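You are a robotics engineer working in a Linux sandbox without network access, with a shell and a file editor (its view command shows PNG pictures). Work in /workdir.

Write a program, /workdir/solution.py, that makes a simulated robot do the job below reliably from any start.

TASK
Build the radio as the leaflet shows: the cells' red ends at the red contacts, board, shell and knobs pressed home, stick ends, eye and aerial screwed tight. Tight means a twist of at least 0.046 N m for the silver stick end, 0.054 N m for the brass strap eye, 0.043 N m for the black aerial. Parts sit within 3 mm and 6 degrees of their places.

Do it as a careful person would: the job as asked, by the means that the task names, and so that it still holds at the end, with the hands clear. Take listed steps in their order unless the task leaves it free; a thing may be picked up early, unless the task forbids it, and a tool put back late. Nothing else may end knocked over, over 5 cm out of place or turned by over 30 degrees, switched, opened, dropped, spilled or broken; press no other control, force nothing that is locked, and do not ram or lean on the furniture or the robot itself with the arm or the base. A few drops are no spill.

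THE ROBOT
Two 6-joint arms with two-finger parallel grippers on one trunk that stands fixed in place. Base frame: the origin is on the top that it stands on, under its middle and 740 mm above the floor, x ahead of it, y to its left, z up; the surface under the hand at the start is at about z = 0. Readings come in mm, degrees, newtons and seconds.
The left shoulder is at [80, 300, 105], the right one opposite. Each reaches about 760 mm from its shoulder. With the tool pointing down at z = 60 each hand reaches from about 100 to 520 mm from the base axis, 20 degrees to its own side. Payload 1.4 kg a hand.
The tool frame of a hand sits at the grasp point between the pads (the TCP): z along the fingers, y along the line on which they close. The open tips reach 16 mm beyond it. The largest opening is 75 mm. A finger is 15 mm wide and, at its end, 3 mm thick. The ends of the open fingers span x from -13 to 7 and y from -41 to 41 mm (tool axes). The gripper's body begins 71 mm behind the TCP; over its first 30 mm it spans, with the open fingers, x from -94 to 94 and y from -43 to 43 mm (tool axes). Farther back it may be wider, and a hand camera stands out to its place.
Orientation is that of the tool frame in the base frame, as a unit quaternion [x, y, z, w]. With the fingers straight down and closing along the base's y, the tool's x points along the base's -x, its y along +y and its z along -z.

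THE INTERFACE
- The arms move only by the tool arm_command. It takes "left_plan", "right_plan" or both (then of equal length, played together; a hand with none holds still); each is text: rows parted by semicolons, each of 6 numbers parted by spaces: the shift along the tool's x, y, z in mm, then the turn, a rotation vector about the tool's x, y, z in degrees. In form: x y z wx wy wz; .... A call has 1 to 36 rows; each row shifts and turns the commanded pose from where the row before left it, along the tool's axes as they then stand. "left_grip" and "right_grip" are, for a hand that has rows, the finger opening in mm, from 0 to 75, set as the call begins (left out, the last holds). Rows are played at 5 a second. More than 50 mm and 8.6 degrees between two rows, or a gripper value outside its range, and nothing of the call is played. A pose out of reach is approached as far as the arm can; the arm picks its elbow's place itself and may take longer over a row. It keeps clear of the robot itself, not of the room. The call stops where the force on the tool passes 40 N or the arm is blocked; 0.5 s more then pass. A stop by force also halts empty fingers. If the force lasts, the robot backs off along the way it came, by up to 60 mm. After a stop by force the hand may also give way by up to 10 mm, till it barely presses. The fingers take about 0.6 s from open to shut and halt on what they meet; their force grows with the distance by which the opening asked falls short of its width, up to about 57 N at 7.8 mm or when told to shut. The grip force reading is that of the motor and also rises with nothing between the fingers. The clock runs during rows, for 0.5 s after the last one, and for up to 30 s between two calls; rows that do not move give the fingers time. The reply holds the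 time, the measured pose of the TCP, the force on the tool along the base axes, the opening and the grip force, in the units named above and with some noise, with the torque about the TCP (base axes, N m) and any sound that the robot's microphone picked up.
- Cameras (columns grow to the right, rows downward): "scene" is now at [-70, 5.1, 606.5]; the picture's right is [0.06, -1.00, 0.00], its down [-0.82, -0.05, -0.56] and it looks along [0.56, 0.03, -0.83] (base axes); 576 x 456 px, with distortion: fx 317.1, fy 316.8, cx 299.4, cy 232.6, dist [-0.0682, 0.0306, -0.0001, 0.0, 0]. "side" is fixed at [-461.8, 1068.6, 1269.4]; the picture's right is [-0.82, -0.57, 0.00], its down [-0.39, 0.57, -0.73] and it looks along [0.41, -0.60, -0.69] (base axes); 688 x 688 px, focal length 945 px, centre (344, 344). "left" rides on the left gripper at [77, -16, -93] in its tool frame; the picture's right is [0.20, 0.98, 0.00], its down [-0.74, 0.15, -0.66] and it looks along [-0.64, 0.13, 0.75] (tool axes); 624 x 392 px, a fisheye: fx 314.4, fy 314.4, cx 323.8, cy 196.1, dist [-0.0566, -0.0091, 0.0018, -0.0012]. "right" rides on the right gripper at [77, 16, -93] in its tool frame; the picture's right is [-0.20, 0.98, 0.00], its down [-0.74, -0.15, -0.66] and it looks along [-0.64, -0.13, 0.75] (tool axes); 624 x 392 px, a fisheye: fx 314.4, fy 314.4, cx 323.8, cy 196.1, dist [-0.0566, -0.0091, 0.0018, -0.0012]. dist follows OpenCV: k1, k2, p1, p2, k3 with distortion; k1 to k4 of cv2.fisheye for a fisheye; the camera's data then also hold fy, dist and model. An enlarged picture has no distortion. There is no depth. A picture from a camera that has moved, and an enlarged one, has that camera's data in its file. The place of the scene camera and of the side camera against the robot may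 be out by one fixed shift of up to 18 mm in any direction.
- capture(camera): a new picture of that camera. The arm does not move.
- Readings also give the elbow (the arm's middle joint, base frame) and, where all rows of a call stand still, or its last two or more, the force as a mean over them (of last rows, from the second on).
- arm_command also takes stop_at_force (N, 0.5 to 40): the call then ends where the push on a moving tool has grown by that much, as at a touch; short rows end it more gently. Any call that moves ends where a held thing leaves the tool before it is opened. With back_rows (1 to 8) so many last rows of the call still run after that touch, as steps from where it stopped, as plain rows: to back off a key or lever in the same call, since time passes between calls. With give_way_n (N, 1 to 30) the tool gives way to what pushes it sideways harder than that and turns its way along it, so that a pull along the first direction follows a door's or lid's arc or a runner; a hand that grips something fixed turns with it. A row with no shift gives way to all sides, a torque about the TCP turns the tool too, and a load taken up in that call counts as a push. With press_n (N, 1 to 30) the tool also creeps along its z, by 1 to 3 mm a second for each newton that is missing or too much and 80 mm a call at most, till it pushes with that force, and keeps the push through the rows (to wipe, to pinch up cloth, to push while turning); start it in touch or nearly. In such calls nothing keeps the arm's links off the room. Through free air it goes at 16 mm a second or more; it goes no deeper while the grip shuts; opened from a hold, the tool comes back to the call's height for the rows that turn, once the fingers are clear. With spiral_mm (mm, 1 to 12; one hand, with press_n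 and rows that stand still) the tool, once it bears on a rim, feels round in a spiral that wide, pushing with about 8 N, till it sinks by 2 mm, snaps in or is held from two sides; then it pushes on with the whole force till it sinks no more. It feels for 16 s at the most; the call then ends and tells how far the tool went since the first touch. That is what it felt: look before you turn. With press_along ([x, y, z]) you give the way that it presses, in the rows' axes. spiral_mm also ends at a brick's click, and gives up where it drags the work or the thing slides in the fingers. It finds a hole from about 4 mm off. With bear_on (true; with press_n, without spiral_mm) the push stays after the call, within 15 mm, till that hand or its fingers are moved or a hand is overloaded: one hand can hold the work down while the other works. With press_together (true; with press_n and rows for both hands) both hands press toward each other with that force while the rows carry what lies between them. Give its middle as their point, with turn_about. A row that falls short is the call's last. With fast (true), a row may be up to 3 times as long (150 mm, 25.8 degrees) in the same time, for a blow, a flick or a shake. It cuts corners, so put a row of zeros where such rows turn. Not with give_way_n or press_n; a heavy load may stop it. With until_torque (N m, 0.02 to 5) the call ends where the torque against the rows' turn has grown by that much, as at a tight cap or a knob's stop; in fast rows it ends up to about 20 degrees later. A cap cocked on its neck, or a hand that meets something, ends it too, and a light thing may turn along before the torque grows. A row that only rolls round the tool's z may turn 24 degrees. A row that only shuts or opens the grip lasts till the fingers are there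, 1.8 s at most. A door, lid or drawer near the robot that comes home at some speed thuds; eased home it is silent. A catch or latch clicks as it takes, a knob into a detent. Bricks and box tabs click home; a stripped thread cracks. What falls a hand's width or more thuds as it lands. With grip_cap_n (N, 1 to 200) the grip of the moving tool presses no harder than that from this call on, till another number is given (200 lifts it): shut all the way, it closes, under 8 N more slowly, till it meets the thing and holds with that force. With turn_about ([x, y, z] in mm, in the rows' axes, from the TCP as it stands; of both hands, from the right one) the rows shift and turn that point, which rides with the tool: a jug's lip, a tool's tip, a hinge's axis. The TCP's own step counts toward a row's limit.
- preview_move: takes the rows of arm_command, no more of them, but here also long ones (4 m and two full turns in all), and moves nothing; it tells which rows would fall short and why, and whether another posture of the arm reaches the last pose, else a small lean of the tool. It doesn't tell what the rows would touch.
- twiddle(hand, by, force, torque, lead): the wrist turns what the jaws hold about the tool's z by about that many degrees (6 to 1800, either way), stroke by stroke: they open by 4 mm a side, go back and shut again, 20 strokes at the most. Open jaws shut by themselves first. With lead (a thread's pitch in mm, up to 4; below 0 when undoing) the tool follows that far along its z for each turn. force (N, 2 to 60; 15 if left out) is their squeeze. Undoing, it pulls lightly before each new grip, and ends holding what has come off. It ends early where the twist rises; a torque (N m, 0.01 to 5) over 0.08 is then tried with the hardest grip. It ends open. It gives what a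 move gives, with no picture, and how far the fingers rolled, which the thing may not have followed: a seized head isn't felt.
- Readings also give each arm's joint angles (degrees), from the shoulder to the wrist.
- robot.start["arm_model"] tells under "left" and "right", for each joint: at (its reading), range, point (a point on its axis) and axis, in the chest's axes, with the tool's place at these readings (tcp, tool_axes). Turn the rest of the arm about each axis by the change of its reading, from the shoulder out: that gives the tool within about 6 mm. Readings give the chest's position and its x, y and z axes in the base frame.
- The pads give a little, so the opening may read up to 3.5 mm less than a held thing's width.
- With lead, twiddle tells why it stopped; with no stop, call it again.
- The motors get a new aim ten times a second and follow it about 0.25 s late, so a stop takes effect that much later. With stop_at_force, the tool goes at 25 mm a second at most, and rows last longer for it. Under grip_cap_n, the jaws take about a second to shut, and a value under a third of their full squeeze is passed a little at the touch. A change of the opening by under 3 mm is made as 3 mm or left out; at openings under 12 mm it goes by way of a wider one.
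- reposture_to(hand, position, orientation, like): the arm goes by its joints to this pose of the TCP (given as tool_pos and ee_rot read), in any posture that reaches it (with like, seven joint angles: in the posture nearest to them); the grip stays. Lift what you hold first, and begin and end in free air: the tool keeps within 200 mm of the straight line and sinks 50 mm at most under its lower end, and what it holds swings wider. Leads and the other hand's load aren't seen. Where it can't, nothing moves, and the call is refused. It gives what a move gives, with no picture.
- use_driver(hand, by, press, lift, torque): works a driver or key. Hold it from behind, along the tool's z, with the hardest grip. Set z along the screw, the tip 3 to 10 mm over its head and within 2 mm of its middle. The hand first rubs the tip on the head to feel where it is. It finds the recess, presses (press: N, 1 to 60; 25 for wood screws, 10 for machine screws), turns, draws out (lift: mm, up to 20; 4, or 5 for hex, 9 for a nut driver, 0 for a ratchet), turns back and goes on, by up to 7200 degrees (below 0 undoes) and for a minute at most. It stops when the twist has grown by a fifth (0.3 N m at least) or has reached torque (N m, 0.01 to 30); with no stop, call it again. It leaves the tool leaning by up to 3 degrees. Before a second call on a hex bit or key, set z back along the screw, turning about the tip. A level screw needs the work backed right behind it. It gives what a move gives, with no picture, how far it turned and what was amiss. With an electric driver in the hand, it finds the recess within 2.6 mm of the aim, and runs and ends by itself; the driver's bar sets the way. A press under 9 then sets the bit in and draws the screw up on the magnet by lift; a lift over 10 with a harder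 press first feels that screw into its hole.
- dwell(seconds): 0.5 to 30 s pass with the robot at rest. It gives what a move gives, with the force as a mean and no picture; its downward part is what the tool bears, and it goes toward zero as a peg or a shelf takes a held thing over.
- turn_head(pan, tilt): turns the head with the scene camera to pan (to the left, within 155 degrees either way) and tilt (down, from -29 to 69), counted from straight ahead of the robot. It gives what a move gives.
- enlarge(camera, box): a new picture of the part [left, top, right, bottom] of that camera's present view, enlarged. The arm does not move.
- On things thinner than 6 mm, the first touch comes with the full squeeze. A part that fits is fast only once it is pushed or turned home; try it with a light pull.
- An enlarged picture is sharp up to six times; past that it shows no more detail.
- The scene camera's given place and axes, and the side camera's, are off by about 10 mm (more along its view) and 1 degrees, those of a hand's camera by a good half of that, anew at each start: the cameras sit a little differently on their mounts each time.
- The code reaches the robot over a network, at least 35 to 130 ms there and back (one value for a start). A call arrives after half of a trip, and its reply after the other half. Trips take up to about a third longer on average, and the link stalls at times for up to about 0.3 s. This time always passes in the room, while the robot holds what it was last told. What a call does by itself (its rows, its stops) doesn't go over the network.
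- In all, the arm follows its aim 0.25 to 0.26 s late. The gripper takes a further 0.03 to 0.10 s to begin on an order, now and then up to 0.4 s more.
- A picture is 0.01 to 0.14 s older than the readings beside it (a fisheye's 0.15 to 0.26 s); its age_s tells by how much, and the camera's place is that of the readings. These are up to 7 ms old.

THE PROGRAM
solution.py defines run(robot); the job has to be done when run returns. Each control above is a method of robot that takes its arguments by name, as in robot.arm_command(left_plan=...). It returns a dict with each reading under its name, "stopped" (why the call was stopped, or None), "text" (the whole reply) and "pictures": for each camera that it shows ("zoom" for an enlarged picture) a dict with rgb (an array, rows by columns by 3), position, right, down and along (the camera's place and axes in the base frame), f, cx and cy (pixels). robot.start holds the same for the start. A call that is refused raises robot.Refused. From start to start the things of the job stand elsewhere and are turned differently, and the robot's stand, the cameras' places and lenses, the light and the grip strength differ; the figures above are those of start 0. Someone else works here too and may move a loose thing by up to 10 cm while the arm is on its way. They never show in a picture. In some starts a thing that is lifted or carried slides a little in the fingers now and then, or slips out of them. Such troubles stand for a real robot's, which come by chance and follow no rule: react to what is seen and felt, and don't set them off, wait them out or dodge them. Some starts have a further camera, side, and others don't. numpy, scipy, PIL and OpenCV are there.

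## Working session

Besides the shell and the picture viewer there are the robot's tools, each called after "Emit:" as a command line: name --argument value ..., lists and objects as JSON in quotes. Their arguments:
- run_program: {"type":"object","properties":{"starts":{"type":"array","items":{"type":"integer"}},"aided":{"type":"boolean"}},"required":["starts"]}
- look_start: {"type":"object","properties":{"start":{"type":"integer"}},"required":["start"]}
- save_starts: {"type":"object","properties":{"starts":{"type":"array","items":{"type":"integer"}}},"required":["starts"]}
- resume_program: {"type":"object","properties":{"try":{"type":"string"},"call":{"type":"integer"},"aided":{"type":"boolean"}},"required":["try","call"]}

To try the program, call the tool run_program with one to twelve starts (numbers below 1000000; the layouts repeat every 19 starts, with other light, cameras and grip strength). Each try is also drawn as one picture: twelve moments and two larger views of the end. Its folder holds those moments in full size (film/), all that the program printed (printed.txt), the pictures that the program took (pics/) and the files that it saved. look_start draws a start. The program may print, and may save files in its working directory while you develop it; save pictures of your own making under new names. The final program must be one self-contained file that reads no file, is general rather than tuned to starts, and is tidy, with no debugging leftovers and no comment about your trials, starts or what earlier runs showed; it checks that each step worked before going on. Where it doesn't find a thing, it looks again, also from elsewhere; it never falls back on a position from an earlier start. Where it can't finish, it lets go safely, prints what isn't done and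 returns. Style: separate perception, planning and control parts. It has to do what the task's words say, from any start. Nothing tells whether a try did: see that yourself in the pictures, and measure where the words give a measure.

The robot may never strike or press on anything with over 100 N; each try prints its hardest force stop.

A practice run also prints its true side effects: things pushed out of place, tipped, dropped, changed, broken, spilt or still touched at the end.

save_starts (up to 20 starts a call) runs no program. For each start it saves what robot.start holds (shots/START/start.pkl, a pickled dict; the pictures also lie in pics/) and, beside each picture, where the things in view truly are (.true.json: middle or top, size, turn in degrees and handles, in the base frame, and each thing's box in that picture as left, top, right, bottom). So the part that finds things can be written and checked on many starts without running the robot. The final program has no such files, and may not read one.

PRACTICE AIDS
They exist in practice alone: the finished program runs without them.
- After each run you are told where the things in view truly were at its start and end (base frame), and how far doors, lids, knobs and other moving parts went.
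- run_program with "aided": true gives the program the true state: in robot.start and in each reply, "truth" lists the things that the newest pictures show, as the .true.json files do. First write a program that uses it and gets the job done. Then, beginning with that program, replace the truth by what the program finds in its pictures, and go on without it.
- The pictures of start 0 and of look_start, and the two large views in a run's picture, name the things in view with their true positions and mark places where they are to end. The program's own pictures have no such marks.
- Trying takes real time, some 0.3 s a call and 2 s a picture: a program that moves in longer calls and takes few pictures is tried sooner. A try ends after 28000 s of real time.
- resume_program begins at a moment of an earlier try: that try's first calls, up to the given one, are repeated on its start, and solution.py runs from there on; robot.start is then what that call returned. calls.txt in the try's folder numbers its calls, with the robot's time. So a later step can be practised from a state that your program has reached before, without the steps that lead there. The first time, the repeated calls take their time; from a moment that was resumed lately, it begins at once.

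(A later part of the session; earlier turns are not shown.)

```bash
cd /workdir; cat src/n_skills.py
```

```text
# ======================================================================
# Control: skills
# ======================================================================

GRIP_FORCE = 45.0
SCREW_GRIP = 60.0
TIGHT = 2.5       # a thread is tightened to so many times the twist that is asked
POISE = 2.7       # a load is aimed from this height over the mouth of its guides
SHUNNED = 12.0    # the price put on a pose of the tool that has failed
SEEN = 0.33       # the least score at which a part counts as seen


@dataclass
class Load:
    """A part in a hand."""
    part: Part
    hand: Hand
    T: np.ndarray  # its pose in the tool's frame
    width: float   # the opening that the fingers read on it
    planned: Grasp

    @property
    def grasp(self):
        """The grasp as it has turned out."""
        T = nearest_twin(self.part.kind.spins, self.T, inverse(self.planned.T))
        return replace(self.planned, T=inverse(T))

    @property
    def has_shifted(self):
        change = step_between(self.planned.T, self.grasp.T)
        return norm(change[:3]) > 3 or norm(change[3:]) > 5


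class Builder:
    def __init__(self, robot):
        self.rig = Rig(robot)
        self.bench = None
        self.load = None
        self.prices = []

    # ---- getting about

    def park(self, hand):
        """Folds the arm back, out of the way of the other and of the scene camera."""
        if hand.parked:
            return
        swing = 0 if hand.arm.side == 'right' else -20
        ready, folded = np.array([swing, -5, 95, 62, 90, 0.0]), np.array([swing, -35, 95, 45, 90, 100.0])
        stretches = [between(hand.joints, ready)]
        if self.bench:
            stretches = self.route(hand, hand.arm.forward(ready), hand.width)
        hand.follow(stretches[:-1] + [np.vstack([stretches[-1], between(ready, folded)])])
        hand.parked = True

    def park_both(self):
        for hand in self.rig.hands.values():
            self.park(hand)

    def call_out(self, arm):
        """The hand of this arm, with the other one parked."""
        for other in self.rig.hands:
            if other is not arm:
                self.park(self.rig.hands[other])
        return self.rig.hands[arm]

    def route(self, hand, goal, opening):
        load = None
        if self.load:
            shape = self.load.part.kind.shape
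            load = apply(self.load.T, np.vstack([shape.edges[::len(shape.edges) // 80 + 1, :3], shape.corners()[::4]]))
        stretches = plan_route(hand.arm, hand.T, goal, self.bench.heights(), opening, load)
        if stretches is None:
            raise Setback('there is no clear way')
        return stretches

    def travel(self, hand, goal, opening=None):
        hand.follow(self.route(hand, goal, hand.width if opening is None else opening), opening)

    # ---- getting to know the bench and the arms

    def overviews(self, radio):
        """Pictures of all the table around the radio, from the scene camera."""
        return [self.rig.scene_picture((x, radio[1, 3] + y, MAT_TOP), 150) for x in (150, 310, 470) for y in range(-440, 441, 220)]

    def find_back_shell(self):
        rig = self.rig
        for head in (None, (15, 55), (-15, 55), (0, 45)):
            if head:
                rig.turn_head(*head)
            eye, along = rig.scene_camera[:3, 3], rig.scene_camera[:3, 2]
            guess = pose(eye + along * (MAT_TOP - eye[2]) / along[2], rot_z(-90))
            fit = find_radio(rig.scene_picture(guess[:3, 3], 380), guess, 240, range(-24, 25, 6), 1.5)
            fit = find_radio(rig.scene_picture(fit.T[:3, 3], 150), fit.T, 15, (-2, 0, 2), 1.5)
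            if fit.support > 0.5:
                return fit.T
        raise Setback('the back shell is not in sight')

    def find_bench(self):
        """Finds the back shell, the mat and the leaflet, and sets the scene camera's pose right by them."""
        rig, seen = self.rig, self.find_back_shell()
        radio = rig.calibration.rough_radio = pose(np.r_[seen[:2, 3], MAT_TOP], rot_z(heading(seen[:, 0])))
        rig.scene_camera = radio @ inverse(seen) @ rig.scene_camera
        pictures = self.overviews(radio)
        fit = fit_shape(pictures, Shape(3.0).add(MAT).add(BACK), radio, belief(radio, 5, 1),
                        [picture.hiders for picture in pictures], (8, 4, 2))
        rig.scene_camera = radio @ inverse(fit.T) @ rig.scene_camera
        self.bench = Bench(list(rig.hands), radio)
        guess = radio @ LEAFLET_PLACE @ pose(20 * Y)
        fit = find_leaflet(rig.scene_picture(apply(guess, (0, 80, 125)), 420), guess)
        if fit.support > 0.3:
            self.bench.leaflet = LEAFLET_STAND, fit.T

    def calibrate(self, arm, views=7):
        """Learns the errors of an arm by looking at the back shell from several postures."""
        hand, calibration, heights = self.call_out(arm), self.rig.calibration, self.bench.heights()
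        postures = viewing_postures(arm, calibration.mount(arm), calibration.radio[:3, 3], (210, 430), heights)
        slopes = calibration.slopes(arm, postures)
        hand.follow([between(hand.joints, np.array([10, -5, 95, 62, 90, 0.0]))])
        self.sight_fingers(hand)
        good = 0
        for _ in range(min(3 * views, len(postures))):
            worth = calibration.doubt(slopes) - np.abs(postures - hand.joints).max(axis=1) / 150
            k = worth.argmax()
            stretches = plan_route(arm, hand.T, arm.forward(postures[k]), heights, 75)
            postures, slopes = np.delete(postures, k, 0), np.delete(slopes, k, 0)
            if stretches is None:
                continue
            hand.follow(stretches)
            picture = hand.picture(calibration.radio[:3, 3], 135 if good else 170)
            fit = find_radio(picture, calibration.radio, 45 if good < 3 else 15, (-5, -2.5, 0, 2.5, 5), 3 if good < 3 else 1)
            if fit.support > 0.55:
                calibration.add_view(arm, picture.read, picture.T, fit)
                good += 1
            if good == views:
                change = calibration.radio @ inverse(self.bench.radio)
                self.rig.scene_camera = change @ self.rig.scene_camera
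                self.bench.radio, self.bench.leaflet = calibration.radio, (self.bench.leaflet[0], change @ self.bench.leaflet[1])
                return
        raise Setback(f'the {arm.side} hand cannot make out the back shell')

    def sight_fingers(self, hand):
        calibration, pictures, openings = self.rig.calibration, [], []
        for opening in (24, 75):
            hand.grip(opening)
            hand.play([np.zeros(6)])
            picture = hand.picture(apply(hand.T, (-5, 0, -10)), 30 + opening / 2)
            picture.T = calibration.stated_mounts[hand.arm]
            pictures.append(picture)
            openings.append(round(2 * hand.width) / 2)
        for fit in find_fingers(pictures, openings):
            if fit.support > 0.5:
                calibration.add_view(hand.arm, None, pictures[0].T, fit)

    # ---- finding the parts

    def survey(self):
        """Makes sure of the loose parts with the scene camera, and looks for those whose places are unknown."""
        self.park_both()
        self.bench.confirm(self.rig.scene_picture)
        if self.bench.lost():
            self.bench.search(self.rig.scene_picture, self.overviews(self.bench.radio))

    def peer_at(self, point):
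        """Brings the nearer hand to where its camera sees a point. Returns the hand, or None if it cannot."""
        arm = min(self.rig.hands, key=lambda arm: norm(arm.base - point))
        hand = self.call_out(arm)
        postures = viewing_postures(arm, self.rig.calibration.mount(arm), point, (190, 380), self.bench.heights())
        if len(postures):
            self.travel(hand, arm.forward(postures[norm(postures - hand.joints).argmin()]), 75)
            return hand

    def hunt(self, kind):
        """Looks all over the table with the hands' cameras until a loose part of this kind is found."""
        bench = self.bench
        spots = [(x, bench.radio[1, 3] + y, MAT_TOP) for y in (0, 200, 400, -200, -400) for x in (160, 400)]
        for spot in [*bench.last_seen, *np.array(spots)]:
            hand = self.peer_at(spot)
            if hand:
                bench.search(hand.picture, [hand.picture(spot, 170)])
            if bench.loose(kind):
                return
        bench.misses.clear()
        raise Setback(f'no {kind.name} is in sight')

    def choose(self, kind, seat):
        """The loose part of this kind that is easiest to get to the seat."""
        if not self.bench.loose(kind):
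            self.survey()
        if not self.bench.loose(kind):
            self.hunt(kind)
        parts = self.bench.loose(kind)
        if len(parts) == 1:
            return parts[0]
        legs = [plan_leg(part, self.bench.seat_pose(kind, seat), self.bench, self.prices) for part in parts]
        return parts[np.argmin([leg.cost if leg else np.inf for leg in legs])]

    # ---- taking a part

    def look_at(self, hand, part, reach=12.0):
        kind, centre = part.kind, apply(part.T, part.kind.middle)
        picture = hand.picture(centre, kind.radius + reach + 8)
        sighting = fit_resting(picture, kind, part.T, self.bench.ground(), self.bench.hiders(picture, centre, kind.radius, part))
        if sighting.score < 0.65 or not part.sure:
            sighting.score += 0.04 * part.sure
            sighting = best_of([sighting, self.bench.sight(picture, part, centre, reach)])
        if sighting.score < SEEN:
            sighting = self.bench.sight(hand.picture(centre, kind.radius + 45), part, centre, 35)
            if sighting.score < FOUND or not self.bench.has_room(kind, sighting.T, part):
                self.bench.miss(part)
                raise Setback(f'the {kind.name} is not where it was')
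        part.T, part.sure = sighting.T, True

    def line_up(self, part, seat):
        """Brings a hand over the part, looking and planning until both agree. Returns the leg to make."""
        staying = []
        for looks in range(8):
            leg = plan_leg(part, self.bench.seat_pose(part.kind, seat), self.bench, self.prices + staying)
            if leg is None:
                part.sure = False
                raise Setback(f'no hand can get the {part.kind.name} to its seat')
            hand, hover = self.call_out(leg.arm), drawn_back(leg.take, HOVER)
            miss = step_between(hand.T, hover)
            if looks and norm(miss[:3]) < 7 and norm(miss[3:]) < 9:
                return leg
            self.travel(hand, hover, min(75, leg.grasp.width + 24))
            self.look_at(hand, part)
            staying = [(leg.arm, leg.take, -3.0 - 2 * looks)]
        raise Setback(f'the hand does not come to rest over the {part.kind.name}')

    def take(self, part, leg):
        hand, grasp, goal = self.rig.hands[leg.arm], leg.grasp, leg.take
        hand.go_straight(drawn_back(goal, 30), grasp.width + 2 * TAKE_GAP)
        if hand.ease_to(drawn_back(goal, 1)):
            self.prices.append((leg.arm, goal, SHUNNED))
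            raise Setback(f'something is in the way of the {part.kind.name}')
        for _ in range(3):
            if self.load:
                self.let_go(TAKE_GAP)
                goal = nearest_twin(part.kind.spins, part.T, hand.T @ inverse(grasp.T)) @ grasp.T
            hand.creep_to(goal)
            hand.grip(0, grip_cap_n=GRIP_FORCE)
            if not grasp.width - 4.5 < hand.width < grasp.width + 1.5:
                hand.grip(grasp.width + 2 * TAKE_GAP)
                self.prices.append((leg.arm, goal, SHUNNED / 4))
                part.sure = False
                raise Setback(f'the fingers did not close on the {part.kind.name}')
            centred = stepped(goal, step_between(goal, hand.T) * (1, 0, 1, 0, 1, 0))
            self.load, part.T = Load(part, hand, inverse(centred) @ part.T, hand.width, grasp), None
            self.look_at_load(tolerances=(5, 5, 0.4))
            if abs(step_between(grasp.T, self.load.grasp.T)[0]) < 2.2:
                break
        hand.go_straight(shifted(hand.T, LIFT * Z))

    def feel_load(self):
        """Forgets the load if the fingers have shut past it."""
        load = self.load
        if load and load.hand.width < load.width - 3:
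            self.load, self.bench.last_seen = None, [np.r_[load.hand.T[:2, 3], MAT_TOP]]
            raise Setback(f'the {load.part.kind.name} has slipped out')

    def look_at_load(self, radius=0.0, tolerances=(0.4, 0.4, 2)):
        """Measures how the part lies in the fingers. Returns the picture."""
        self.feel_load()
        load, kind = self.load, self.load.part.kind
        picture = load.hand.picture(apply(load.hand.T @ load.T, kind.middle), max(kind.radius + 8, radius))
        sighting = fit_held(picture, kind, picture.tool @ load.T, tolerances)
        if sighting.score > SEEN:
            load.T = inverse(picture.tool) @ sighting.T
        return picture

    def let_go(self, gap=RELEASE_GAP):
        load, self.load = self.load, None
        load.part.T = load.hand.T @ load.T
        load.hand.grip(load.planned.width + 2 * gap)

    def back_off(self, hand):
        """Draws the open hand back from a part, as far as the arm reaches."""
        postures = hand.line_to(drawn_back(hand.T, HOVER))[0]
        hand.follow([postures[:max(1, np.argmin(np.r_[joint_margin(postures) > 1, False]))]], pace=15)

    # ---- putting it down

    def set_down(self, seat, put=None):
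        """Sets the load on the table, with the tool at this pose if the load is still held as planned."""
        load = self.load
        hand, part = load.hand, load.part
        for _ in range(3):
            if put is None or load.has_shifted:
                load.planned = load.grasp
                put = plan_put(part.kind, hand.T @ load.T, hand.arm, load.grasp, self.bench.seat_pose(part.kind, seat),
                               self.bench, self.prices)
            self.travel(hand, shifted(put, LIFT * Z))
            self.look_at_load()
            if not load.has_shifted:
                break
        points = underside(part.kind.shape, put @ load.T)
        drop = (points[:, 2] - self.bench.heights().floor(points)).min()
        hand.go_straight(shifted(put, (8 - drop) * Z))
        hand.ease_to(shifted(put, -drop * Z))
        self.let_go()
        part.T = come_to_rest(part.kind, part.T, self.bench.ground())
        self.back_off(hand)

    # ---- getting it into its guides

    def sight_radio(self, picture, point, without=None):
        """The radio's pose as this picture shows it around a point."""
        bench, hiders = self.bench, list(picture.hiders)
        if self.load:
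            hiders.append((self.load.part.kind.shape, picture.tool @ self.load.T, -0.3))
        if without:
            hiders.append((without.kind.shape, without.T, -0.3))
        shape = Shape(1.5).add(BACK)
        for part in bench.placed(without):
            if part.seat is not None:
                shape.add(part.kind.shape, inverse(bench.radio) @ part.T)
        anchor = pose(apply(inverse(bench.radio), point))
        T = bench.radio @ anchor
        fit = fit_shape([picture], Shape(1.2).add(shape, inverse(anchor)), T, belief(T, (1.5, 1.5, 0.7), 0.25, 0.8),
                        [hiders], (3, 1.5, 0.8))
        return fit.T @ inverse(anchor) if fit.support > 0.4 and fit.length > 60 else bench.radio

    def sight_load(self, seat):
        """Looks at the load and the radio. Returns the load's pose and the nearest one that it would have on its seat."""
        load, kind = self.load, self.load.part.kind
        radio = self.sight_radio(self.look_at_load(55), self.bench.seat_pose(kind, seat)[:3, 3])
        actual = load.hand.T @ load.T
        return actual, nearest_twin(kind.spins, radio @ kind.seats[seat], actual)

    def carry_over(self, seat, put=None):
        """Carries the load to over its seat; put is the tool's pose there, if the load is still held as planned."""
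        load = self.load
        arm, kind, home = load.hand.arm, load.part.kind, self.bench.seat_pose(load.part.kind, seat)
        if put is None or load.has_shifted:
            load.planned = load.grasp
            staying = [(arm, shifted(load.hand.T, -(kind.entry + POISE) * Z), -3.0)]
            access = Access([arm], kind, [home], self.bench.heights(), 'seat', self.prices + staying, [load.grasp])
            if access.costs.min() == np.inf:
                raise Setback(f'the {kind.name} has shifted too far in the fingers')
            put = access.tools[0, 0, 0]
        self.travel(load.hand, shifted(put, (kind.entry + LIFT) * Z))

    def aim(self, seat, offset):
        """Brings the load, by sight, to just over the mouth of its guides, or this far off it. Returns that mouth."""
        load = self.load
        hand, kind = load.hand, load.part.kind
        for looks in range(16):
            actual, home = self.sight_load(seat)
            mouth = shifted(home, offset + kind.entry * Z)
            askew = turn_vector(mouth[:3, :3] @ actual[:3, :3].T)
            spin = askew[2] * (abs(askew[2]) > 0.3 + 15 / kind.radius + 0.03 * looks)
            shares = hand.fine_moves(actual[:3, 3], (mouth - actual)[:3, 3], spin)[0] - (0, POISE, 0, 0)
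            shares[1] *= abs(shares[1]) > 1.2
            if load.has_shifted:
                self.carry_over(seat)
            elif norm(shares[:3]) > 4.5 or norm(askew[:2]) > 1.5 + 0.1 * looks or abs(spin) > 3:
                if hand.ease_to(shifted(mouth, (POISE + 1.5) * Z) @ inverse(load.T)):
                    hand.go_straight(shifted(hand.T, 8 * Z))
            elif spin or np.abs(shares[:3]).max() > 0.35 + 0.05 * looks:
                hand.creep(actual[:3, 3], shares)
            else:
                return mouth
        raise Setback(f'the {kind.name} does not come to rest over its seat')

    def enter(self, mouth, force):
        """Lowers the load until it meets something, at first with the shoulder alone, which keeps it on its line."""
        hand, kind = self.load.hand, self.load.part.kind
        point = (hand.T @ self.load.T)[:3, 3]
        shares, units = hand.fine_moves(point, mouth[:3, 3] - point)
        first = hand.joints + np.arange(1.2, shares[1] + 4.5, 1.2)[:, None] * units[1]
        goal = shifted(mouth, (kind.stop - kind.entry - (0.5 if kind.spare else 3)) * Z) @ inverse(self.load.T)
        rest = hand.arm.backward(straight(hand.arm.forward(first[-1]), goal, 1.5)[1:])
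        if not hand.feel_along(np.vstack([first, rest]), force) and hand.T[2, 3] > goal[2, 3] + 4:
            hand.feel_to(goal, force)

    def insert(self, seat, put):
        """Carries the load to its seat and gets it into its guides, trying afresh wherever it is caught."""
        load = self.load
        hand, kind = load.hand, load.part.kind
        self.carry_over(seat, put)
        self.rig.heard, catches, force = '', [], 6.0
        for _ in range(8):
            ray = (hand.T @ load.T - hand.T @ self.rig.calibration.mount(hand.arm))[:3, 3]
            self.enter(self.aim(seat, next_aim(catches, ray)), force)
            actual, home = self.sight_load(seat)
            miss = apply(actual, kind.middle) - apply(home, kind.middle)
            raised = np.cross(Z, turn_vector(actual[:3, :3] @ home[:3, :3].T))
            if self.rig.snapped or miss[2] < (kind.entry + kind.stop) / 2 and norm(raised) < 4 and norm(miss[:2]) < 2.5:
                return
            if miss[2] > kind.entry + POISE - 0.5:
                force += 2
            catches.append((miss - kind.entry * Z, raised))
            lift = max(kind.entry + POISE - miss[2], 2.5) + kind.radius * np.radians(norm(raised))
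            if lift < 5:
                hand.creep(actual[:3, 3], np.array([0, -lift, 0, 0]))
            else:
                hand.go_straight(shifted(hand.T, (lift + 2) * Z))
        self.prices.append((hand.arm, home @ inverse(load.T), SHUNNED))
        raise Setback(f'the {kind.name} does not go into its guides')

    # ---- making it fast

    def press_home(self, hand):
        """Pushes ever harder until a snap is heard. True if it was."""
        for force in (10, 16, 23, 30, 30):
            if not self.rig.snapped:
                hand.press(force, 1.2)
        hand.ease_off()
        return self.rig.snapped

    def push_down(self, part):
        """Presses a part home with the shut fingertips."""
        top = apply(part.T, part.kind.crown)
        arm, tool = plan_push({arm: hand.joints for arm, hand in self.rig.hands.items()}, top, self.bench.heights())
        hand = self.call_out(arm)
        self.travel(hand, shifted(tool, (part.kind.stop + LIFT) * Z), 0)
        hand.ease_to(shifted(tool, (part.kind.stop + 8) * Z))
        self.rig.heard = ''
        hand.feel_to(shifted(tool, -2 * Z), 6)
        part.fast = self.press_home(hand)
        self.back_off(hand)
        if not part.fast:
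            self.check(part, hand, tolerance=1.2)

    def start_thread(self):
        """Gives the load its first turn on the thread, under a light push."""
        hand, part = self.load.hand, self.load.part
        axis = (hand.T @ self.load.T)[:3, 3]
        postures, here = circling(hand.arm, hand.T, axis, self.bench.heights(), self.load.planned.width)
        if len(postures) - here < 50 and here > 4:
            hand.twist(postures[here::-1], 2 * TIGHT * part.kind.torque)
            here = 0
        part.turned, _ = hand.twist(postures[here:], TIGHT * part.kind.torque, **hand.pushing(4))
        hand.ease_off()

    def stroke_for(self, arm, part, axis):
        """The postures through which an arm can turn a part that is on its thread at this axis."""
        T = pose(np.r_[axis[:2], part.T[2, 3]])
        return screwing_stroke(arm, part.kind, T, self.bench.heights(part))

    def tighten(self, hand, part, stroke):
        """Screws a part on, stroke by stroke, until its twist has twice in a row risen over what is asked."""
        kind, width, stops = part.kind, part.kind.holds[0].width, 0
        if len(stroke) < 10:
            raise Setback(f'there is no room to turn the {kind.name}')
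        while stops < (2 if part.turned > 0.85 * THREAD_TURN else 4):
            here = np.abs(stroke[:, 5] - hand.joints[5]).argmin()
            hand.play(hand.rows([stroke[here::-1]], 42), width + 2 * TAKE_GAP)
            hand.grip(0, grip_cap_n=SCREW_GRIP)
            found = width - 4.5 < hand.width < width + 1.5
            turned, tight = hand.twist(stroke, TIGHT * kind.torque) if found else (0, False)
            hand.grip(width + 2 * TAKE_GAP)
            part.turned += max(turned, 5)
            stops = stops + 1 if tight and turned < 25 else int(tight)
            if not found or part.turned > 2.5 * THREAD_TURN:
                part.loosen()
                raise Setback(f'the {kind.name} is not on its thread')
        part.fast = True
        self.back_off(hand)

    def fasten(self, seat):
        """Lets go of the inserted load, and makes it fast as far as the hand that brought it can."""
        hand, part, kind = self.load.hand, self.load.part, self.load.part.kind
        if kind.fastening == 'screw':
            self.start_thread()
        elif kind.fastening == 'press' and not kind.spare:
            self.press_home(hand)
        self.let_go()
        axis = part.T[:3, 3]
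        part.T, part.seat = self.bench.seat_pose(kind, seat), seat
        if kind.fastening == 'screw':
            return self.tighten(hand, part, self.stroke_for(hand.arm, part, axis))
        part.fast = self.rig.snapped and kind.fastening == 'press'
        self.back_off(hand)
        if kind.fastening == 'set':
            self.check(part, hand)

    def finish(self, part):
        """Makes a part fast that already stands on its seat."""
        if part.kind.fastening == 'press':
            return self.push_down(part)
        if part.kind.fastening == 'set':
            return self.check(part)
        arm = max(self.rig.hands, key=lambda arm: len(self.stroke_for(arm, part, part.T[:3, 3])))
        hand, stroke = self.call_out(arm), self.stroke_for(arm, part, part.T[:3, 3])
        if len(stroke):
            start = arm.forward(stroke[len(stroke) // 2])
            self.travel(hand, drawn_back(start, LIFT), part.kind.holds[0].width + 2 * TAKE_GAP)
            hand.ease_to(start)
        self.tighten(hand, part, stroke)

    # ---- checking and mending

    def sight_seated(self, view, part):
        """The step by which a part is off its seat in a picture that view takes, and the support for it."""
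        kind, centre = part.kind, apply(part.T, part.kind.middle)
        picture = view(centre, max(kind.radius + 8, 50))
        hiders = self.bench.hiders(picture, centre, kind.radius, without=part)
        T = self.sight_radio(picture, part.T[:3, 3], part) @ inverse(self.bench.radio) @ part.T
        fit = fit_shape([picture], kind.shape, T, belief(T, (0.3, 0.3, 4), 1.5, 1), [hiders], (5, 2.5, 1))
        return np.r_[(fit.T - T)[:3, 3], angle_between(fit.T[:3, 2], T[:3, 2])], fit.support

    def check(self, part, hand=None, tolerance=2.6):
        """Looks whether a part sits on its seat, from up to three sides; if not, it counts as loose again."""
        def views():
            if hand:
                yield hand.picture
            self.park_both()
            yield self.rig.scene_picture
            nearer = self.peer_at(part.T[:3, 3])
            if nearer:
                yield nearer.picture

        for view in views():
            off, support = self.sight_seated(view, part)
            if support > 0.5 and abs(off[2]) < tolerance and off[3] < 4:
                part.fast = True
                return
        part.loosen()
        raise Setback(f'the {part.kind.name} is not on its seat')

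    def recover(self, seat):
        """Gets the hands empty and clear after a setback, and looks the table over."""
        if self.load:
            hand = self.load.hand
            hand.grip(0, grip_cap_n=GRIP_FORCE)
            self.feel_load()
            if hand.T[2, 3] < 90:
                hand.follow([rising(hand.arm, hand.T, hand.T[2, 3] + LIFT)], pace=15)
            self.look_at_load()
            self.set_down(seat)
        for hand in self.rig.hands.values():
            if not hand.parked and hand.T[2, 3] < 90:
                hand.grip(hand.width + 2 * RELEASE_GAP)
                self.back_off(hand)
        self.survey()

    def stand_clear(self):
        """Lowers a load until it rests, lets go of it, and folds the arms back."""
        if self.load:
            hand = self.load.hand
            hand.feel_to(shifted(hand.T, (MAT_TOP - hand.T[2, 3]) * Z), 6)
            self.let_go()
            self.back_off(hand)
        self.park_both()
```

```bash
cd /workdir; cat src/o_job.py
```

```text
# ======================================================================
# The job
# ======================================================================

PATIENCE = 10  # so many setbacks are borne in one step


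def open_steps(bench):
    """The (kind, seat) pairs that are not done yet, in the leaflet's order."""
    done = {(part.kind, part.seat) for part in bench.parts if part.fast} if bench else set()
    return [(kind, seat) for kind in LEAFLET_ORDER for seat in range(len(kind.seats)) if (kind, seat) not in done]


def get_ready(builder):
    for attempts_left in (2, 1, 0):
        try:
            builder.park_both()
            builder.find_bench()
            for arm in builder.rig.hands:
                builder.calibrate(arm)
            return builder.survey()
        except Setback:
            if not attempts_left:
                raise


def build_in(builder, kind, seat):
    """Brings a part to this seat, by way of the table where it has to be taken anew, or else makes it fast there."""
    seated = [part for part in builder.bench.parts if part.seat is not None]
    for part in seated:
        if (part.kind, part.seat) == (kind, seat):
            return builder.finish(part)
    if kind is FRONT:
        for part in seated:
            if part.kind.fastening == 'set':
                builder.check(part)
    part = builder.choose(kind, seat)
    for _ in range(6):
        leg = builder.line_up(part, seat)
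        builder.take(part, leg)
        if leg.last:
            builder.insert(seat, leg.put)
            return builder.fasten(seat)
        builder.set_down(seat, leg.put)
    raise Setback(f'the {kind.name} does not come to lie so that it can be built in')


def build(builder):
    setbacks, troubled = collections.Counter(), False
    while steps := open_steps(builder.bench):
        try:
            if troubled:
                builder.recover(steps[0][1])
            troubled = False
            build_in(builder, *steps[0])
        except Setback:
            setbacks[steps[0]] += 1
            if setbacks[steps[0]] > PATIENCE:
                raise
            troubled = True


def run(robot):
    builder = Builder(robot)
    try:
        get_ready(builder)
        build(builder)
    except Setback as setback:
        print(f'Giving up: {setback}.')
    for _ in range(3):
        with contextlib.suppress(Setback):
            builder.stand_clear()
    left = [kind.name for kind, _ in open_steps(builder.bench)]
    print(f'Not built in: {", ".join(left)}.' if left else 'The radio is built.')
```

```bash
cd /workdir; cat src/k_plan.py
```

```text
# ======================================================================
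# Planning: room for the hand
# ======================================================================

TIP = 16.0  # how far the fingertips reach past the TCP
# The finger, from its tip back: z, x of its slanted edge, thickness, level of the margin that it needs.
FINGER = [(16, -6, 3, 0), (12, -9, 3.7, 0), (7, -13, 4.5, 0), (1, -18, 5.5, 1), (-9, -27, 7.2, 1), (-19, -35, 11, 2),
          (-30, -45, 15, 2), (-41, -61, 19.5, 2), (-52, -78, 25, 2), (-62, -94, 30, 3)]
# For ever wider margins: the room wanted under the fingertips and under the rest, and the cost of lacking it.
CROWDING = [(1.2, 3.0, np.inf), (1.7, 5.0, 4.0), (2.2, 8.0, 2.0), (2.2, 11.0, 0.7)]
LEAST_JOINT_MARGIN = 3.5


@functools.lru_cache(maxsize=256)
def hand_points(arm, narrowest, widest):
    """Points on the hand, in the tool's frame, while it opens from one width to another, and their margin levels."""
    rows = []
    for z, back, thickness, level in FINGER:
        pitch = 4 + 4 * level + 4 * (level > 1)
        outer = widest / 2 + thickness
        for x in np.linspace(back, 7, int(np.ceil((7 - back) / pitch)) + 1):
            for y in np.linspace(narrowest / 2 + 1, outer, int(np.ceil((outer - narrowest / 2 - 1) / pitch)) + 1):
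                rows += [(x, y, z, level), (x, -y, z, level)]
    rows += [(x, y, z, 3) for x in np.linspace(-94, 10, 6) for y in (-43, -15, 15, 43) for z in (-71, -105)]
    rows += [(x, arm.sign * y, z, 3) for x, z in [(35, -100), (62, -90), (78, -80), (94, -95)] for y in (3, 29)]
    rows += [(-44 + x, y, -145, 4) for x, y, _ in 35 * circle(6)]
    rows = np.array(rows)
    return rows[:, :3], rows[:, 3].astype(int)


def crowding(heights, tools, points, levels):
    """For each pose of the tool, a cost for how near its points come to other things; infinite if they touch."""
    world = points @ tools[:, :3, :3].swapaxes(1, 2) + tools[:, None, :3, 3]
    cost = np.zeros(len(tools))
    suspects = np.arange(len(tools))
    for wider, (under_tips, under_rest, price) in reversed(list(enumerate(CROWDING))):
        room = world[suspects, :, 2] - heights.height(world[suspects], levels + wider)
        suspects = suspects[(room < np.where(levels == 0, under_tips, under_rest)).any(axis=1)]
        cost[suspects] += price
    return cost


def distance_to_line(points, a, b):
    along = np.clip(((points - a) * (b - a)).sum(axis=-1) / ((b - a) ** 2).sum(axis=-1), 0, 1)
    return norm(points - a - along[..., None] * (b - a))


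def room_to_itself(arm, q):
    """Roughly how far the hand and wrist stay from the arms' bases, the upper arm and the mast."""
    (shoulder, elbow, wrist, palm), _, T = arm.chain(q)
    balls = [((T @ np.r_[centre, 1])[..., :3], radius) for centre, radius in
             [((0, 0, 0), 12), ((-42, 0, -63), 64), ((80, 18 * arm.sign, -95), 14)]] + [(palm, 40), (wrist, 56)]
    other = arm.base * (1, -1, 1)
    body = [(arm.base, arm.base + 90 * Z, 72), (shoulder, elbow, 40), (other, other + 150 * Z, 53),
            (0 * Z, 28 * Z, 59), (90 * Z, 600 * Z - 80 * X, 22)]
    return np.min([distance_to_line(centre, a, b) - radius - girth for centre, radius in balls for a, b, girth in body], axis=0)


def strain(arm, q):
    """A cost for postures near the ends of the joints' ranges or near the robot itself; infinite if past them."""
    cost = np.full(len(q), np.inf)
    margin = joint_margin(q)
    fine = margin > LEAST_JOINT_MARGIN
    room = room_to_itself(arm, q[fine])
    cost[fine] = ((np.maximum(12 - margin[fine], 0) / 6) ** 2 + (np.maximum(45 - q[fine, 2], 0) / 12) ** 2
                  + np.where(room > 0, (np.maximum(25 - room, 0) / 8) ** 2, np.inf))
    return cost


def links_touch(arm, q, heights, level=4):
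    """For each posture: does the elbow, forearm or wrist come too near to anything?"""
    (_, elbow, wrist, palm), _, _ = arm.chain(q)
    centres = np.stack([elbow, (elbow + wrist) / 2, wrist, palm], axis=1)
    points = centres[:, :, None] + 43 * circle(8) - 35 * Z
    return (points[..., 2] < heights.height(points, level)).any(axis=(1, 2))


# ======================================================================
# Planning: grasps, and the legs by which a part gets to its seat
# ======================================================================

HOVER = 45.0       # the hand looks at a part from so far back
LIFT = 22.0        # a held part is lifted and lowered straight over this height
TAKE_GAP = 5.0     # room between each finger and the part before they close
RELEASE_GAP = 2.5  # the same after they have let go
LEAN = 10.0        # a steeply held part is set down leaning by so much, and settles
LEG_COST = 14.0
LEAST_STROKE = 50  # an arm that can turn a part by less at a time is not given a thread


@dataclass(eq=False)
class Grasp:
    T: np.ndarray  # the tool's pose in the part's frame
    width: float
    cost: float
    gap: float = TAKE_GAP


@dataclass
class Leg:
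    """One carry of a part, from where it lies to a place on the table or to its seat."""
    arm: Arm
    grasp: Grasp
    take: np.ndarray  # the tool's poses at both ends
    put: np.ndarray
    last: bool
    cost: float


def pinching(tips, across, along):
    """The pose of the tool that has its fingertips at this point."""
    return pose(tips - TIP * along, np.c_[np.cross(across, along), across, along])


@functools.lru_cache(maxsize=None)
def grasps_of(kind):
    """The grasps on a part's holds, by the fingers' slant against its own down and their share of the hold's depth."""
    upright = [(0, 1), (0, 0.6), (15, 0.7), (30, 0.4)]
    steep = [(slant, share) for slant in (45, 52, 135, 142) for share in (0, 0.4)]
    lying = [(90, 1), (90, 0.6), (72, 0.6), (108, 0.6)]
    ways = lying + steep + [(58, 0.3), (122, 0.3)] if kind is CELL else upright
    if kind is not CELL and len(kind.rests) > 1:
        ways = ways + steep + lying + [(180, 0.6)]
    grasps = []
    for hold, (slant, share) in itertools.product(kind.holds, ways):
        across = X if hold.closing is None else np.array(hold.closing)
        for side, way in itertools.product((1, -1) if kind.spins == 1 else (1,), (1, -1) if slant % 180 else (1,)):
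            along = turn(way * slant * across) @ -Z
            T = pinching(hold.centre + share * hold.depth * along, side * across, along)
            grasps.append(Grasp(T, hold.width, 2.5 * (1 - share) + hold.width / 50))
    return grasps


def under_pad(points, T):
    """For each point: is it well between the pads of a tool at pose T?"""
    x, _, z = apply(inverse(T), points).T
    return (z < TIP - 1.2) & (x < 6) & (x > 0.8 * (z - TIP) - 5)


@functools.lru_cache(maxsize=None)
def makeshift_grasps(kind, axis, sign):
    """Ways to pinch the body of a part that lies with this axis up or down: shallow, off its middle, or by its ends."""
    length, width, low, high = kind.body
    up, half, centre = sign * np.eye(3)[axis], np.array([length, width, high - low]) / 2, (low + high) / 2 * Z
    neck = norm(kind.corners[kind.corners[:, 2] > high + 1, :2]).max(initial=-np.inf)
    grasps = []
    for across in [way for way in ((X, Y, Z) if kind.spins else (X, Z)) if not way @ up and half @ way < 33]:
        face = np.array(list(itertools.product(*(np.arange(-int(h), h + 0.1) for h in half * (1 - across)))))
        on_a_line = not kind.spins and across is X
        face = face if kind.spins else face[norm(face[:, :2]) <= (0 if on_a_line else half[0] - 1)]
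        deepest = max(-4.2, 1.8 - half[axis], neck + 1 if across is Z else -np.inf)
        heights = np.linspace(deepest, max(deepest, half[axis] - 4), 4)
        for tilt, share, height in itertools.product((0, -12, 12, -24, 24, -35, 35, -43, 43), np.linspace(-0.9, 0.9, 7), heights):
            tips = share * half * np.cross(up, across) + (height + 6.5 * abs(np.sin(np.radians(tilt)))) * up
            for side in (1, -1):
                T = pinching(centre + tips, side * across, turn(tilt * across) @ -up)
                touched = face[under_pad(centre + face, T)]
                overlap = len(touched) if on_a_line else len(touched) ** 0.5
                if overlap > 3.5:
                    cost = 6 + (14 / overlap) ** 2 + (norm(touched.mean(axis=0)) / 10) ** 2
                    grasps += [Grasp(T, 2 * half @ across, cost), Grasp(T, 2 * half @ across, cost + 5, RELEASE_GAP)]
    return grasps


def twins(kind, T):
    """The poses that are the same as T to the fingers."""
    if kind.spins:
        spins = np.arange(0, 360, 360 / kind.spins)
    elif abs(T[2, 2]) > 0.8:
        spins = heading(T[0, :3]) + np.arange(0, 360, 15)
    else:
        spins = heading(T[2, :3]) + np.array([90, 270])
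    return [T @ pose(R=rot_z(spin)) for spin in spins]


def leaned(tools, grasps, kind):
    """The tool's poses for setting down, turned toward upright where they are steep."""
    tools = tools.copy()
    if kind is not AERIAL:
        for k in np.flatnonzero(tools[:, 2, 2] > -np.cos(np.radians(40))):
            tools[k] = tools[k] @ leaning_step(kind, grasps[k], np.sign(tools[k, 2, 0]))
            tools[k, 2, 3] += np.sin(np.radians(LEAN)) * grasps[k].width / 2
    return tools


@functools.lru_cache(maxsize=None)
def leaning_step(kind, grasp, way):
    middle = pose(apply(inverse(grasp.T), kind.middle))
    return middle @ pose(R=rot_y(-way * LEAN)) @ inverse(middle)


class Access:
    """What it costs each arm to take or put a part at each of some places with each grasp.

    prices lists (arm, pose of the tool, extra cost) for poses that are to be shunned or preferred.
    """

    def __init__(self, arms, kind, places, heights, purpose, prices=(), grasps=None):
        grasps = np.array(grasps or grasps_of(kind))
        alike = [(owner, twin) for owner, T in enumerate(places) for twin in twins(kind, T)]
        owners = np.array([owner for owner, _ in alike], int)
        tools = np.reshape([twin for _, twin in alike], (-1, 1, 4, 4)) @ np.array([grasp.T for grasp in grasps])
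        steepest = {'take': 50, 'put': 60, 'seat': 21 if kind.fastening == 'set' else 17 if kind is AERIAL else 5}[purpose]
        twin, grasp = np.nonzero((tools[..., 2, 2] < -np.cos(np.radians(steepest))) & (np.abs(tools[..., 2, 1]) < 0.33))
        tools = leaned(tools[twin, grasp], grasps[grasp], kind) if purpose == 'put' else tools[twin, grasp]
        self.costs = np.full((len(places), len(arms), len(grasps)), np.inf)
        self.tools = np.zeros(self.costs.shape + (4, 4))
        for a, arm in enumerate(arms):
            costs = self._costs(kind, arm, tools, grasps[grasp], heights, purpose, prices)
            if purpose == 'seat' and kind.fastening == 'screw':
                stroke = 2 * len(screwing_stroke(arm, kind, places[0], heights))
                costs += THREAD_TURN / stroke if stroke >= LEAST_STROKE else np.inf
            order = np.argsort(-costs)
            self.costs[owners[twin[order]], a, grasp[order]] = costs[order]
            self.tools[owners[twin[order]], a, grasp[order]] = tools[order]

    @staticmethod
    def _costs(kind, arm, tools, grasps, heights, purpose, prices):
        q = arm.backward(tools)
        tilt = np.degrees(np.arccos(np.clip(-tools[:, 2, 2], -1, 1)))
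        costs = strain(arm, q) + (tilt / (6 if purpose == 'seat' else 25)) ** 2 + 8 * np.abs(tools[:, 2, 1])
        costs += (q[:, 5] / 100) ** 2 * (4 if purpose == 'seat' and kind.fastening == 'screw' else 0.5)
        hovers = poses(tools[:, :3, 3] - HOVER * tools[:, :3, 2], tools[:, :3, :3])
        lifted = poses(tools[:, :3, 3] + (LIFT + (kind.entry + kind.skirt) * (purpose == 'seat')) * Z, tools[:, :3, :3])
        costs += 0.5 * strain(arm, arm.backward(hovers)) + 0.5 * strain(arm, arm.backward(lifted))
        for other, T, price in prices:
            alike = np.einsum('nij,ij->n', tools[:, :3, :3], T[:3, :3]) > 1 + 2 * np.cos(np.radians(10))
            costs += price * (alike & (norm(tools[:, :3, 3] - T[:3, 3]) < 12) & (other is arm))
        costs[np.isnan(costs)] = np.inf
        for ends in (tools, hovers):
            fine = np.flatnonzero(costs < np.inf)
            costs[fine[links_touch(arm, arm.backward(ends[fine]), heights)]] = np.inf
        spans = np.array([(grasp.width, grasp.gap if purpose == 'take' else RELEASE_GAP) for grasp in grasps]).reshape(-1, 2)
        raised = poses(tools[:, :3, 3] + kind.spare * Z * (purpose == 'seat'), tools[:, :3, :3])
        for width, gap in np.unique(spans, axis=0):
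            chosen = np.flatnonzero((spans == (width, gap)).all(axis=1) & (costs < np.inf))
            points = hand_points(arm, width, width + 2 * gap)
            costs[chosen] += crowding(heights, raised[chosen], *points)
            chosen = chosen[costs[chosen] < np.inf]
            costs[chosen] += 0.5 * crowding(heights, hovers[chosen], *points)
        return costs


def free_spots(kind, bench, heights, count=26):
    """Level, empty spots on the mat and the table before it, spread over where the hands work best."""
    spots = np.array([(x, y, 0) for x in range(130, 480, 10) for y in range(-340, 480, 10)], float)
    spots[:, 2] = heights.floor(spots)
    flat = {AERIAL: 12, FRONT: 45}.get(kind, kind.radius + 4)
    around = spots[:, None] + np.vstack([r * circle(int(r / 2) + 6) for r in np.linspace(0, flat, int(flat / 8) + 2)])
    level = (heights.floor(around) > spots[:, 2:] - 0.5).all(axis=1) & (spots[:, 2] < MAT_TOP + 0.5)
    spots = spots[level & (heights.height(around, 3) < spots[:, 2:] + 0.5).all(axis=1)]
    openness = (heights.height(spots[:, None] + np.vstack([r * circle(12) for r in (30, 60, 90)]), 4) < 15).mean(axis=1)
    reach = np.sort([np.abs(norm(spots - arm.base) - 310) for arm in bench.arms], axis=0)
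    merit = 3 * openness - reach[0] / 100 - np.minimum(reach[1], 200) / 150 + (spots[:, 2] > 0)
    for point in bench.reserved:
        merit[norm(spots - point) < 150] = -np.inf
    chosen = []
    while len(chosen) < count and np.isfinite(merit).any():
        chosen.append(spots[merit.argmax()])
        merit[norm(spots - chosen[-1]) < 42] = -np.inf
    return chosen


def resting_places(kind, turns, bench, heights):
    """Poses in which a part, turned in one of these ways, has room on the table."""
    spots, places = free_spots(kind, bench, heights), []
    for R in turns:
        T = standing(kind, R, 0 * Z)
        footprint = apply(T, kind.shape.edges[::3, :3])
        places += [shifted(T, spot) for spot in spots if heights.height(spot + footprint, 2).max() < spot[2] + 0.5]
    return places


def stopovers(kind, T, seating, bench, heights, prices):
    """Places on the table for a part that is now at pose T, and the cost of the way on from each.

    seating holds what it costs to seat the part with each arm and grasp.
    """
    rests = kind.rests[:1] if kind is CELL or T[2, 2] > 0.8 else kind.rests
    turns = [rot_z(yaw) @ turn_onto(up, Z) for up in rests if up[2] > -0.5 and (kind.spins or not up[1])
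             for yaw in np.arange(0, 360 if up[2] < 0.5 else 360 / kind.spins if kind.spins else 20, 20)]
    places = resting_places(kind, turns, bench, heights)
    takes = Access(bench.arms, kind, places, heights, 'take', prices).costs + [grasp.cost for grasp in grasps_of(kind)]
    puts, onward = Access(bench.arms, kind, places, heights, 'put', prices), seating
    for _ in range(3):
        from_place = LEG_COST + (takes + onward).min(axis=(1, 2))
        onward = np.minimum(seating, (puts.costs + from_place[:, None, None]).min(axis=0, initial=np.inf))
    return places, puts, from_place


def makeshift_takes(part, bench, heights, prices):
    """The few best makeshift grasps on a part as it lies, and the Access to it by them."""
    upward = part.T[2, :3]
    axis = np.abs(upward).argmax() if part.kind.spins else 2 if abs(upward[2]) > 0.8 else 1
    grasps = makeshift_grasps(part.kind, axis, np.sign(upward[axis]) if part.kind.spins or axis == 2 else 1)
    grasps = grasps + grasps_of(part.kind)[:1]
    costs = Access(bench.arms, part.kind, [part.T], heights, 'take', prices, grasps).costs[0].min(axis=0)
    grasps = [grasps[k] for k in np.argsort(costs + [grasp.cost for grasp in grasps])[:10]]
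    return grasps, Access(bench.arms, part.kind, [part.T], heights, 'take', prices, grasps)


def plan_leg(part, seat, bench, prices, aside=False):
    """The first leg of the cheapest way to the seat, or None. If aside is true, it has to end on the table."""
    arms, kind, heights = bench.arms, part.kind, bench.heights(part)

    def cheapest(grasps, source, goal, onward, last=False):
        totals = source.costs + [grasp.cost for grasp in grasps] + goal.costs + np.reshape(onward, (-1, 1, 1))
        if not part.sure:
            totals += 6 * (np.abs(source.tools[..., :3, 2] @ part.T[:3, 2]) < 0.5)
        if totals.min(initial=np.inf) == np.inf:
            return []
        place, a, g = np.unravel_index(totals.argmin(), totals.shape)
        return [Leg(arms[a], grasps[g], source.tools[0, a, g], goal.tools[place, a, g], last, totals.min())]

    source, goal = Access(arms, kind, [part.T], heights, 'take', prices), Access(arms, kind, [seat], heights, 'seat', prices)
    legs = [] if aside else cheapest(grasps_of(kind), source, goal, 0, last=True)
    if legs and legs[0].cost < LEG_COST + 3 + source.costs.min() + goal.costs.min():
        return legs[0]
    places, puts, onward = stopovers(kind, part.T, goal.costs[0], bench, heights, prices)
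    legs += cheapest(grasps_of(kind), source, puts, onward)
    if not legs or source.costs.min() > 15:
        grasps, source = makeshift_takes(part, bench, heights, prices)
        legs += cheapest(grasps, source, Access(arms, kind, places, heights, 'put', prices, grasps), onward)
    return min(legs, key=lambda leg: leg.cost, default=None)


def obstacle_to(part, bench, prices):
    """The nearest loose neighbour without which a hand could take hold of the part, or None."""
    distances = {other: norm(other.T[:3, 3] - part.T[:3, 3]) - other.kind.radius
                 for other in bench.placed(part) if other.seat is None}
    neighbours = sorted((other for other in distances if distances[other] < 110), key=distances.get)
    for count, other in enumerate(neighbours, 1):
        heights = bench.heights(part, *neighbours[:count])
        if makeshift_takes(part, bench, heights, prices)[1].costs.min() < np.inf:
            return other


def plan_put(kind, T, arm, grasp, seat, bench, prices):
    """The tool's pose for setting down a part that is held at pose T, where it can best be taken again."""
    heights = bench.heights()
    seating = Access(bench.arms, kind, [seat], heights, 'seat', prices).costs[0]
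    places, _, onward = stopovers(kind, T, seating, bench, heights, prices)
    puts = Access([arm], kind, places, heights, 'put', prices, [grasp])
    totals = puts.costs[:, 0, 0] + np.minimum(onward, 20 * LEG_COST)
    if totals.min(initial=np.inf) == np.inf:
        places = resting_places(kind, [rot_z(yaw) @ T[:3, :3] for yaw in range(0, 360, 30)], bench, heights)
        puts = Access([arm], kind, [shifted(place, 3 * Z) for place in places], heights, 'put', prices, [grasp])
        totals = puts.costs[:, 0, 0]
    if totals.min(initial=np.inf) == np.inf:
        raise Setback(f'the {kind.name} cannot be set down as it is held')
    return puts.tools[totals.argmin(), 0, 0]


def plan_push(postures, point, heights):
    """The arm and the tool's pose for pressing on a point with shut fingertips, given the arms' present postures."""
    tools = np.array([pose(point + TIP * Z, rot_z(yaw) @ DOWN) for yaw in range(0, 360, 15)])
    options = []
    for arm, now in postures.items():
        q = arm.backward(tools)
        costs = strain(arm, q) + strain(arm, arm.backward(tools + LIFT * UPWARD))
        costs += crowding(heights, tools + 3 * UPWARD, *hand_points(arm, 0, 0)) + np.nan_to_num(norm(q - now)) / 40
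        options += [(cost, arm, tool) for cost, tool in zip(costs, tools) if cost < np.inf]
    if not options:
        raise Setback('no hand can press there')
    return min(options, key=lambda option: option[0])[1:]


def next_aim(catches, ray):
    """Where the mouth of a part's guides most likely lies, against where it is seen along this ray.

    For each time that the part was caught, catches holds where it was then seen against the mouth, and a level
    vector toward its higher side, in degrees. A wrong height at the touch tells of an error along the ray.
    """
    if not catches:
        return np.zeros(3)
    places, raised = np.swapaxes(catches, 0, 1)
    level = norm(raised) < 2
    height = np.clip(np.median(places[level, 2]), -2.5, 2.5) if level.any() else 0
    centre = 0.8 * height * ray / ray[2] - 0.7 * unit(raised[~level]).sum(axis=0)
    grid = centre + [(x, y, 0) for x, y in itertools.product(np.arange(-3, 3.1, 0.25), repeat=2)]
    chances = (1 + (norm(grid - centre) / 1.5) ** 2) ** -3
    for place in places:
        chances *= 1 - 0.95 * np.exp(-(norm((grid - place)[:, :2]) / 1.1) ** 4)
    return grid[((norm(grid[:, None] - grid) < 0.9) @ chances).argmax()]


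# ======================================================================
# Planning: paths
# ======================================================================

def between(a, b, pitch=3.0):
    """Postures from a to b, evenly in the joints."""
    return np.linspace(a, b, int(np.abs(b - a).max() / pitch) + 2)


def straight(A, B, pitch=8.0):
    """Poses of the tool on the straight way from A to B."""
    step = step_between(A, B)
    count = int(max(norm(step[:3]) / pitch, norm(step[3:]) / 4)) + 1
    return np.array([stepped(A, step * k / count) for k in range(count + 1)])


def rising(arm, T, height):
    """Postures that take the tool straight up from T, tilting outward only as far as the arm's reach asks."""
    postures, tilts = [arm.backward(T)], np.arange(0, 70, 1.5)
    pitch_axis = rot_z(arm.sign * postures[0][0]) @ Y
    turns = np.array([turn(-tilt * pitch_axis) for tilt in tilts]) @ T[:3, :3]
    least = min(LEAST_JOINT_MARGIN, joint_margin(postures[0]) - 0.5)
    for z in np.arange(T[2, 3] + 10, height + 10, 10):
        q = arm.backward(poses(np.tile([*T[:2, 3], z], (len(turns), 1)), turns))
        fine = np.flatnonzero((joint_margin(q) >= least) & (q[:, 2] > min(30, postures[0][2])))
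        if not len(fine):
            break
        postures.append(q[fine[0]])
        turns = turns[fine[0]:]
    return np.array(postures)


def plan_route(arm, start, goal, heights, opening, load=None):
    """Stretches of postures from one pose of the tool to another, no higher than is needed; None if there is no way.

    load holds points of a held part, in the tool's frame.
    """
    points, levels = hand_points(arm, round(opening), round(opening))
    if load is not None:
        points, levels = np.vstack([points, load]), np.r_[levels, np.ones(len(load), int)]
    ends = np.array([start, goal])
    at_ends = crowding(heights, ends, points, levels).max()
    level = next((k for k in (4, 3, 2, 1) if not links_touch(arm, arm.backward(ends), heights, k).any()), 0)

    def cost_of(up, across, down):
        everything = np.vstack([up, across, down])
        room = room_to_itself(arm, everything)
        if links_touch(arm, everything, heights, level).any() or room.min() < min(5, room[0] - 1, room[-1] - 1):
            return np.inf
        tools = arm.forward(across)
        away = np.minimum(norm(tools[:, :3, 3] - start[:3, 3]), norm(tools[:, :3, 3] - goal[:3, 3]))
        tools[:, 2, 3] -= np.clip(away / 3 - 2, 0, 8)
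        far = crowding(heights, tools[away > 30], points, np.maximum(levels, 2)).max(initial=0)
        near = crowding(heights, tools[(away > 4) & (away <= 30)], points, levels).max(initial=0)
        return max(far, near - min(at_ends, 7))

    def ways():
        for via, height in itertools.product([None, (0, 95, 65, 90), (15, 70, 45, 90)], (0, 70, 90, 110, 130, 155, 185, 220)):
            yield via, height, 0, float(bool(via))
        draws = np.random.default_rng(0)
        for _ in range(80):
            yield tuple(draws.uniform((-25, 50, 10, 70), (30, 120, 80, 110))), draws.uniform(0, 200), draws.normal(0, 30), 8.0

    best = (np.inf, None)
    for via, height, swerve, price in ways():
        if best[0] <= price:
            break
        up, down = rising(arm, start, height), rising(arm, goal, height)[::-1]
        halfway = (up[-1] + down[0]) / 2
        stops = [up[-1], np.r_[halfway[0] + swerve, via, halfway[5]], down[0]] if via else [up[-1], down[0]]
        across = np.vstack([between(a, b, 1.5) for a, b in zip(stops, stops[1:])])
        cost = cost_of(up, across, down) + price
        if cost < best[0]:
            best = (cost, [stretch for stretch in (up, across, down) if len(stretch) > 1])
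    return best[1]


def circling(arm, T, axis, heights, opening):
    """The postures, two degrees apart, through which the tool can turn clockwise about an upright axis.

    Returns them with the index of the one at pose T.
    """
    spins = np.arange(-240, 241, 2)
    tools = pose(axis) @ poses(np.zeros((len(spins), 3)), turns_about(2, -spins)) @ pose(-axis) @ T
    q, here = arm.backward(tools), len(spins) // 2
    fine = strain(arm, q) < np.inf
    fine[fine] = ~links_touch(arm, q[fine], heights)
    fine[fine] = crowding(heights, tools[fine] + 1.5 * UPWARD, *hand_points(arm, opening, opening)) < np.inf
    fine[here] = True
    blocked = np.r_[-1, np.flatnonzero(~fine), len(spins)]
    first, end = blocked[blocked < here].max() + 1, blocked[blocked > here].min()
    return q[first:end], here - first


def screwing_stroke(arm, kind, T, heights):
    """The postures of the longest clockwise turn that the upright tool can give a part at pose T."""
    hold = kind.holds[0]
    point = T[:3, 3] + (hold.centre[2] - hold.depth / 2 + TIP) * Z
    tools = np.array([pose(point, rot_z(yaw) @ DOWN) for yaw in range(0, 360, 60)])
    tools = tools[strain(arm, arm.backward(tools)) < np.inf]
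    strokes = [circling(arm, tool, point, heights, hold.width + 2 * TAKE_GAP)[0] for tool in tools]
    return max(strokes, key=len, default=np.zeros((0, 6)))


def viewing_postures(arm, mount, point, distances, heights, count=300):
    """Clear postures of many kinds from which the hand's camera sees a point, from within these distances."""
    draws = np.random.default_rng(0).uniform([-40, -40, 45, 0, 45, -112], [120, 50, 140, 82, 135, 112], (60000, 6))
    tools = arm.forward(draws)
    sight = np.linalg.solve(tools, np.r_[point, 1][:, None])[:, :3, 0] - mount[:3, 3]
    seen = ((unit(sight) @ unit([-0.3, -0.1 * arm.sign, 1]) > np.cos(np.radians(14))) & (norm(sight) > distances[0])
            & ((tools[:, :3, :3] @ unit(sight)[..., None])[:, 2, 0] < -0.5) & (norm(sight) < distances[1])
            & (tools[:, 2, 3] > 135))
    q = draws[seen]
    q = q[(strain(arm, q) < 2) & ~links_touch(arm, q, heights)]
    points, levels = hand_points(arm, 75, 75)
    return q[crowding(heights, arm.forward(q) - 105 * UPWARD, points, levels + 3) < np.inf][:count]
```

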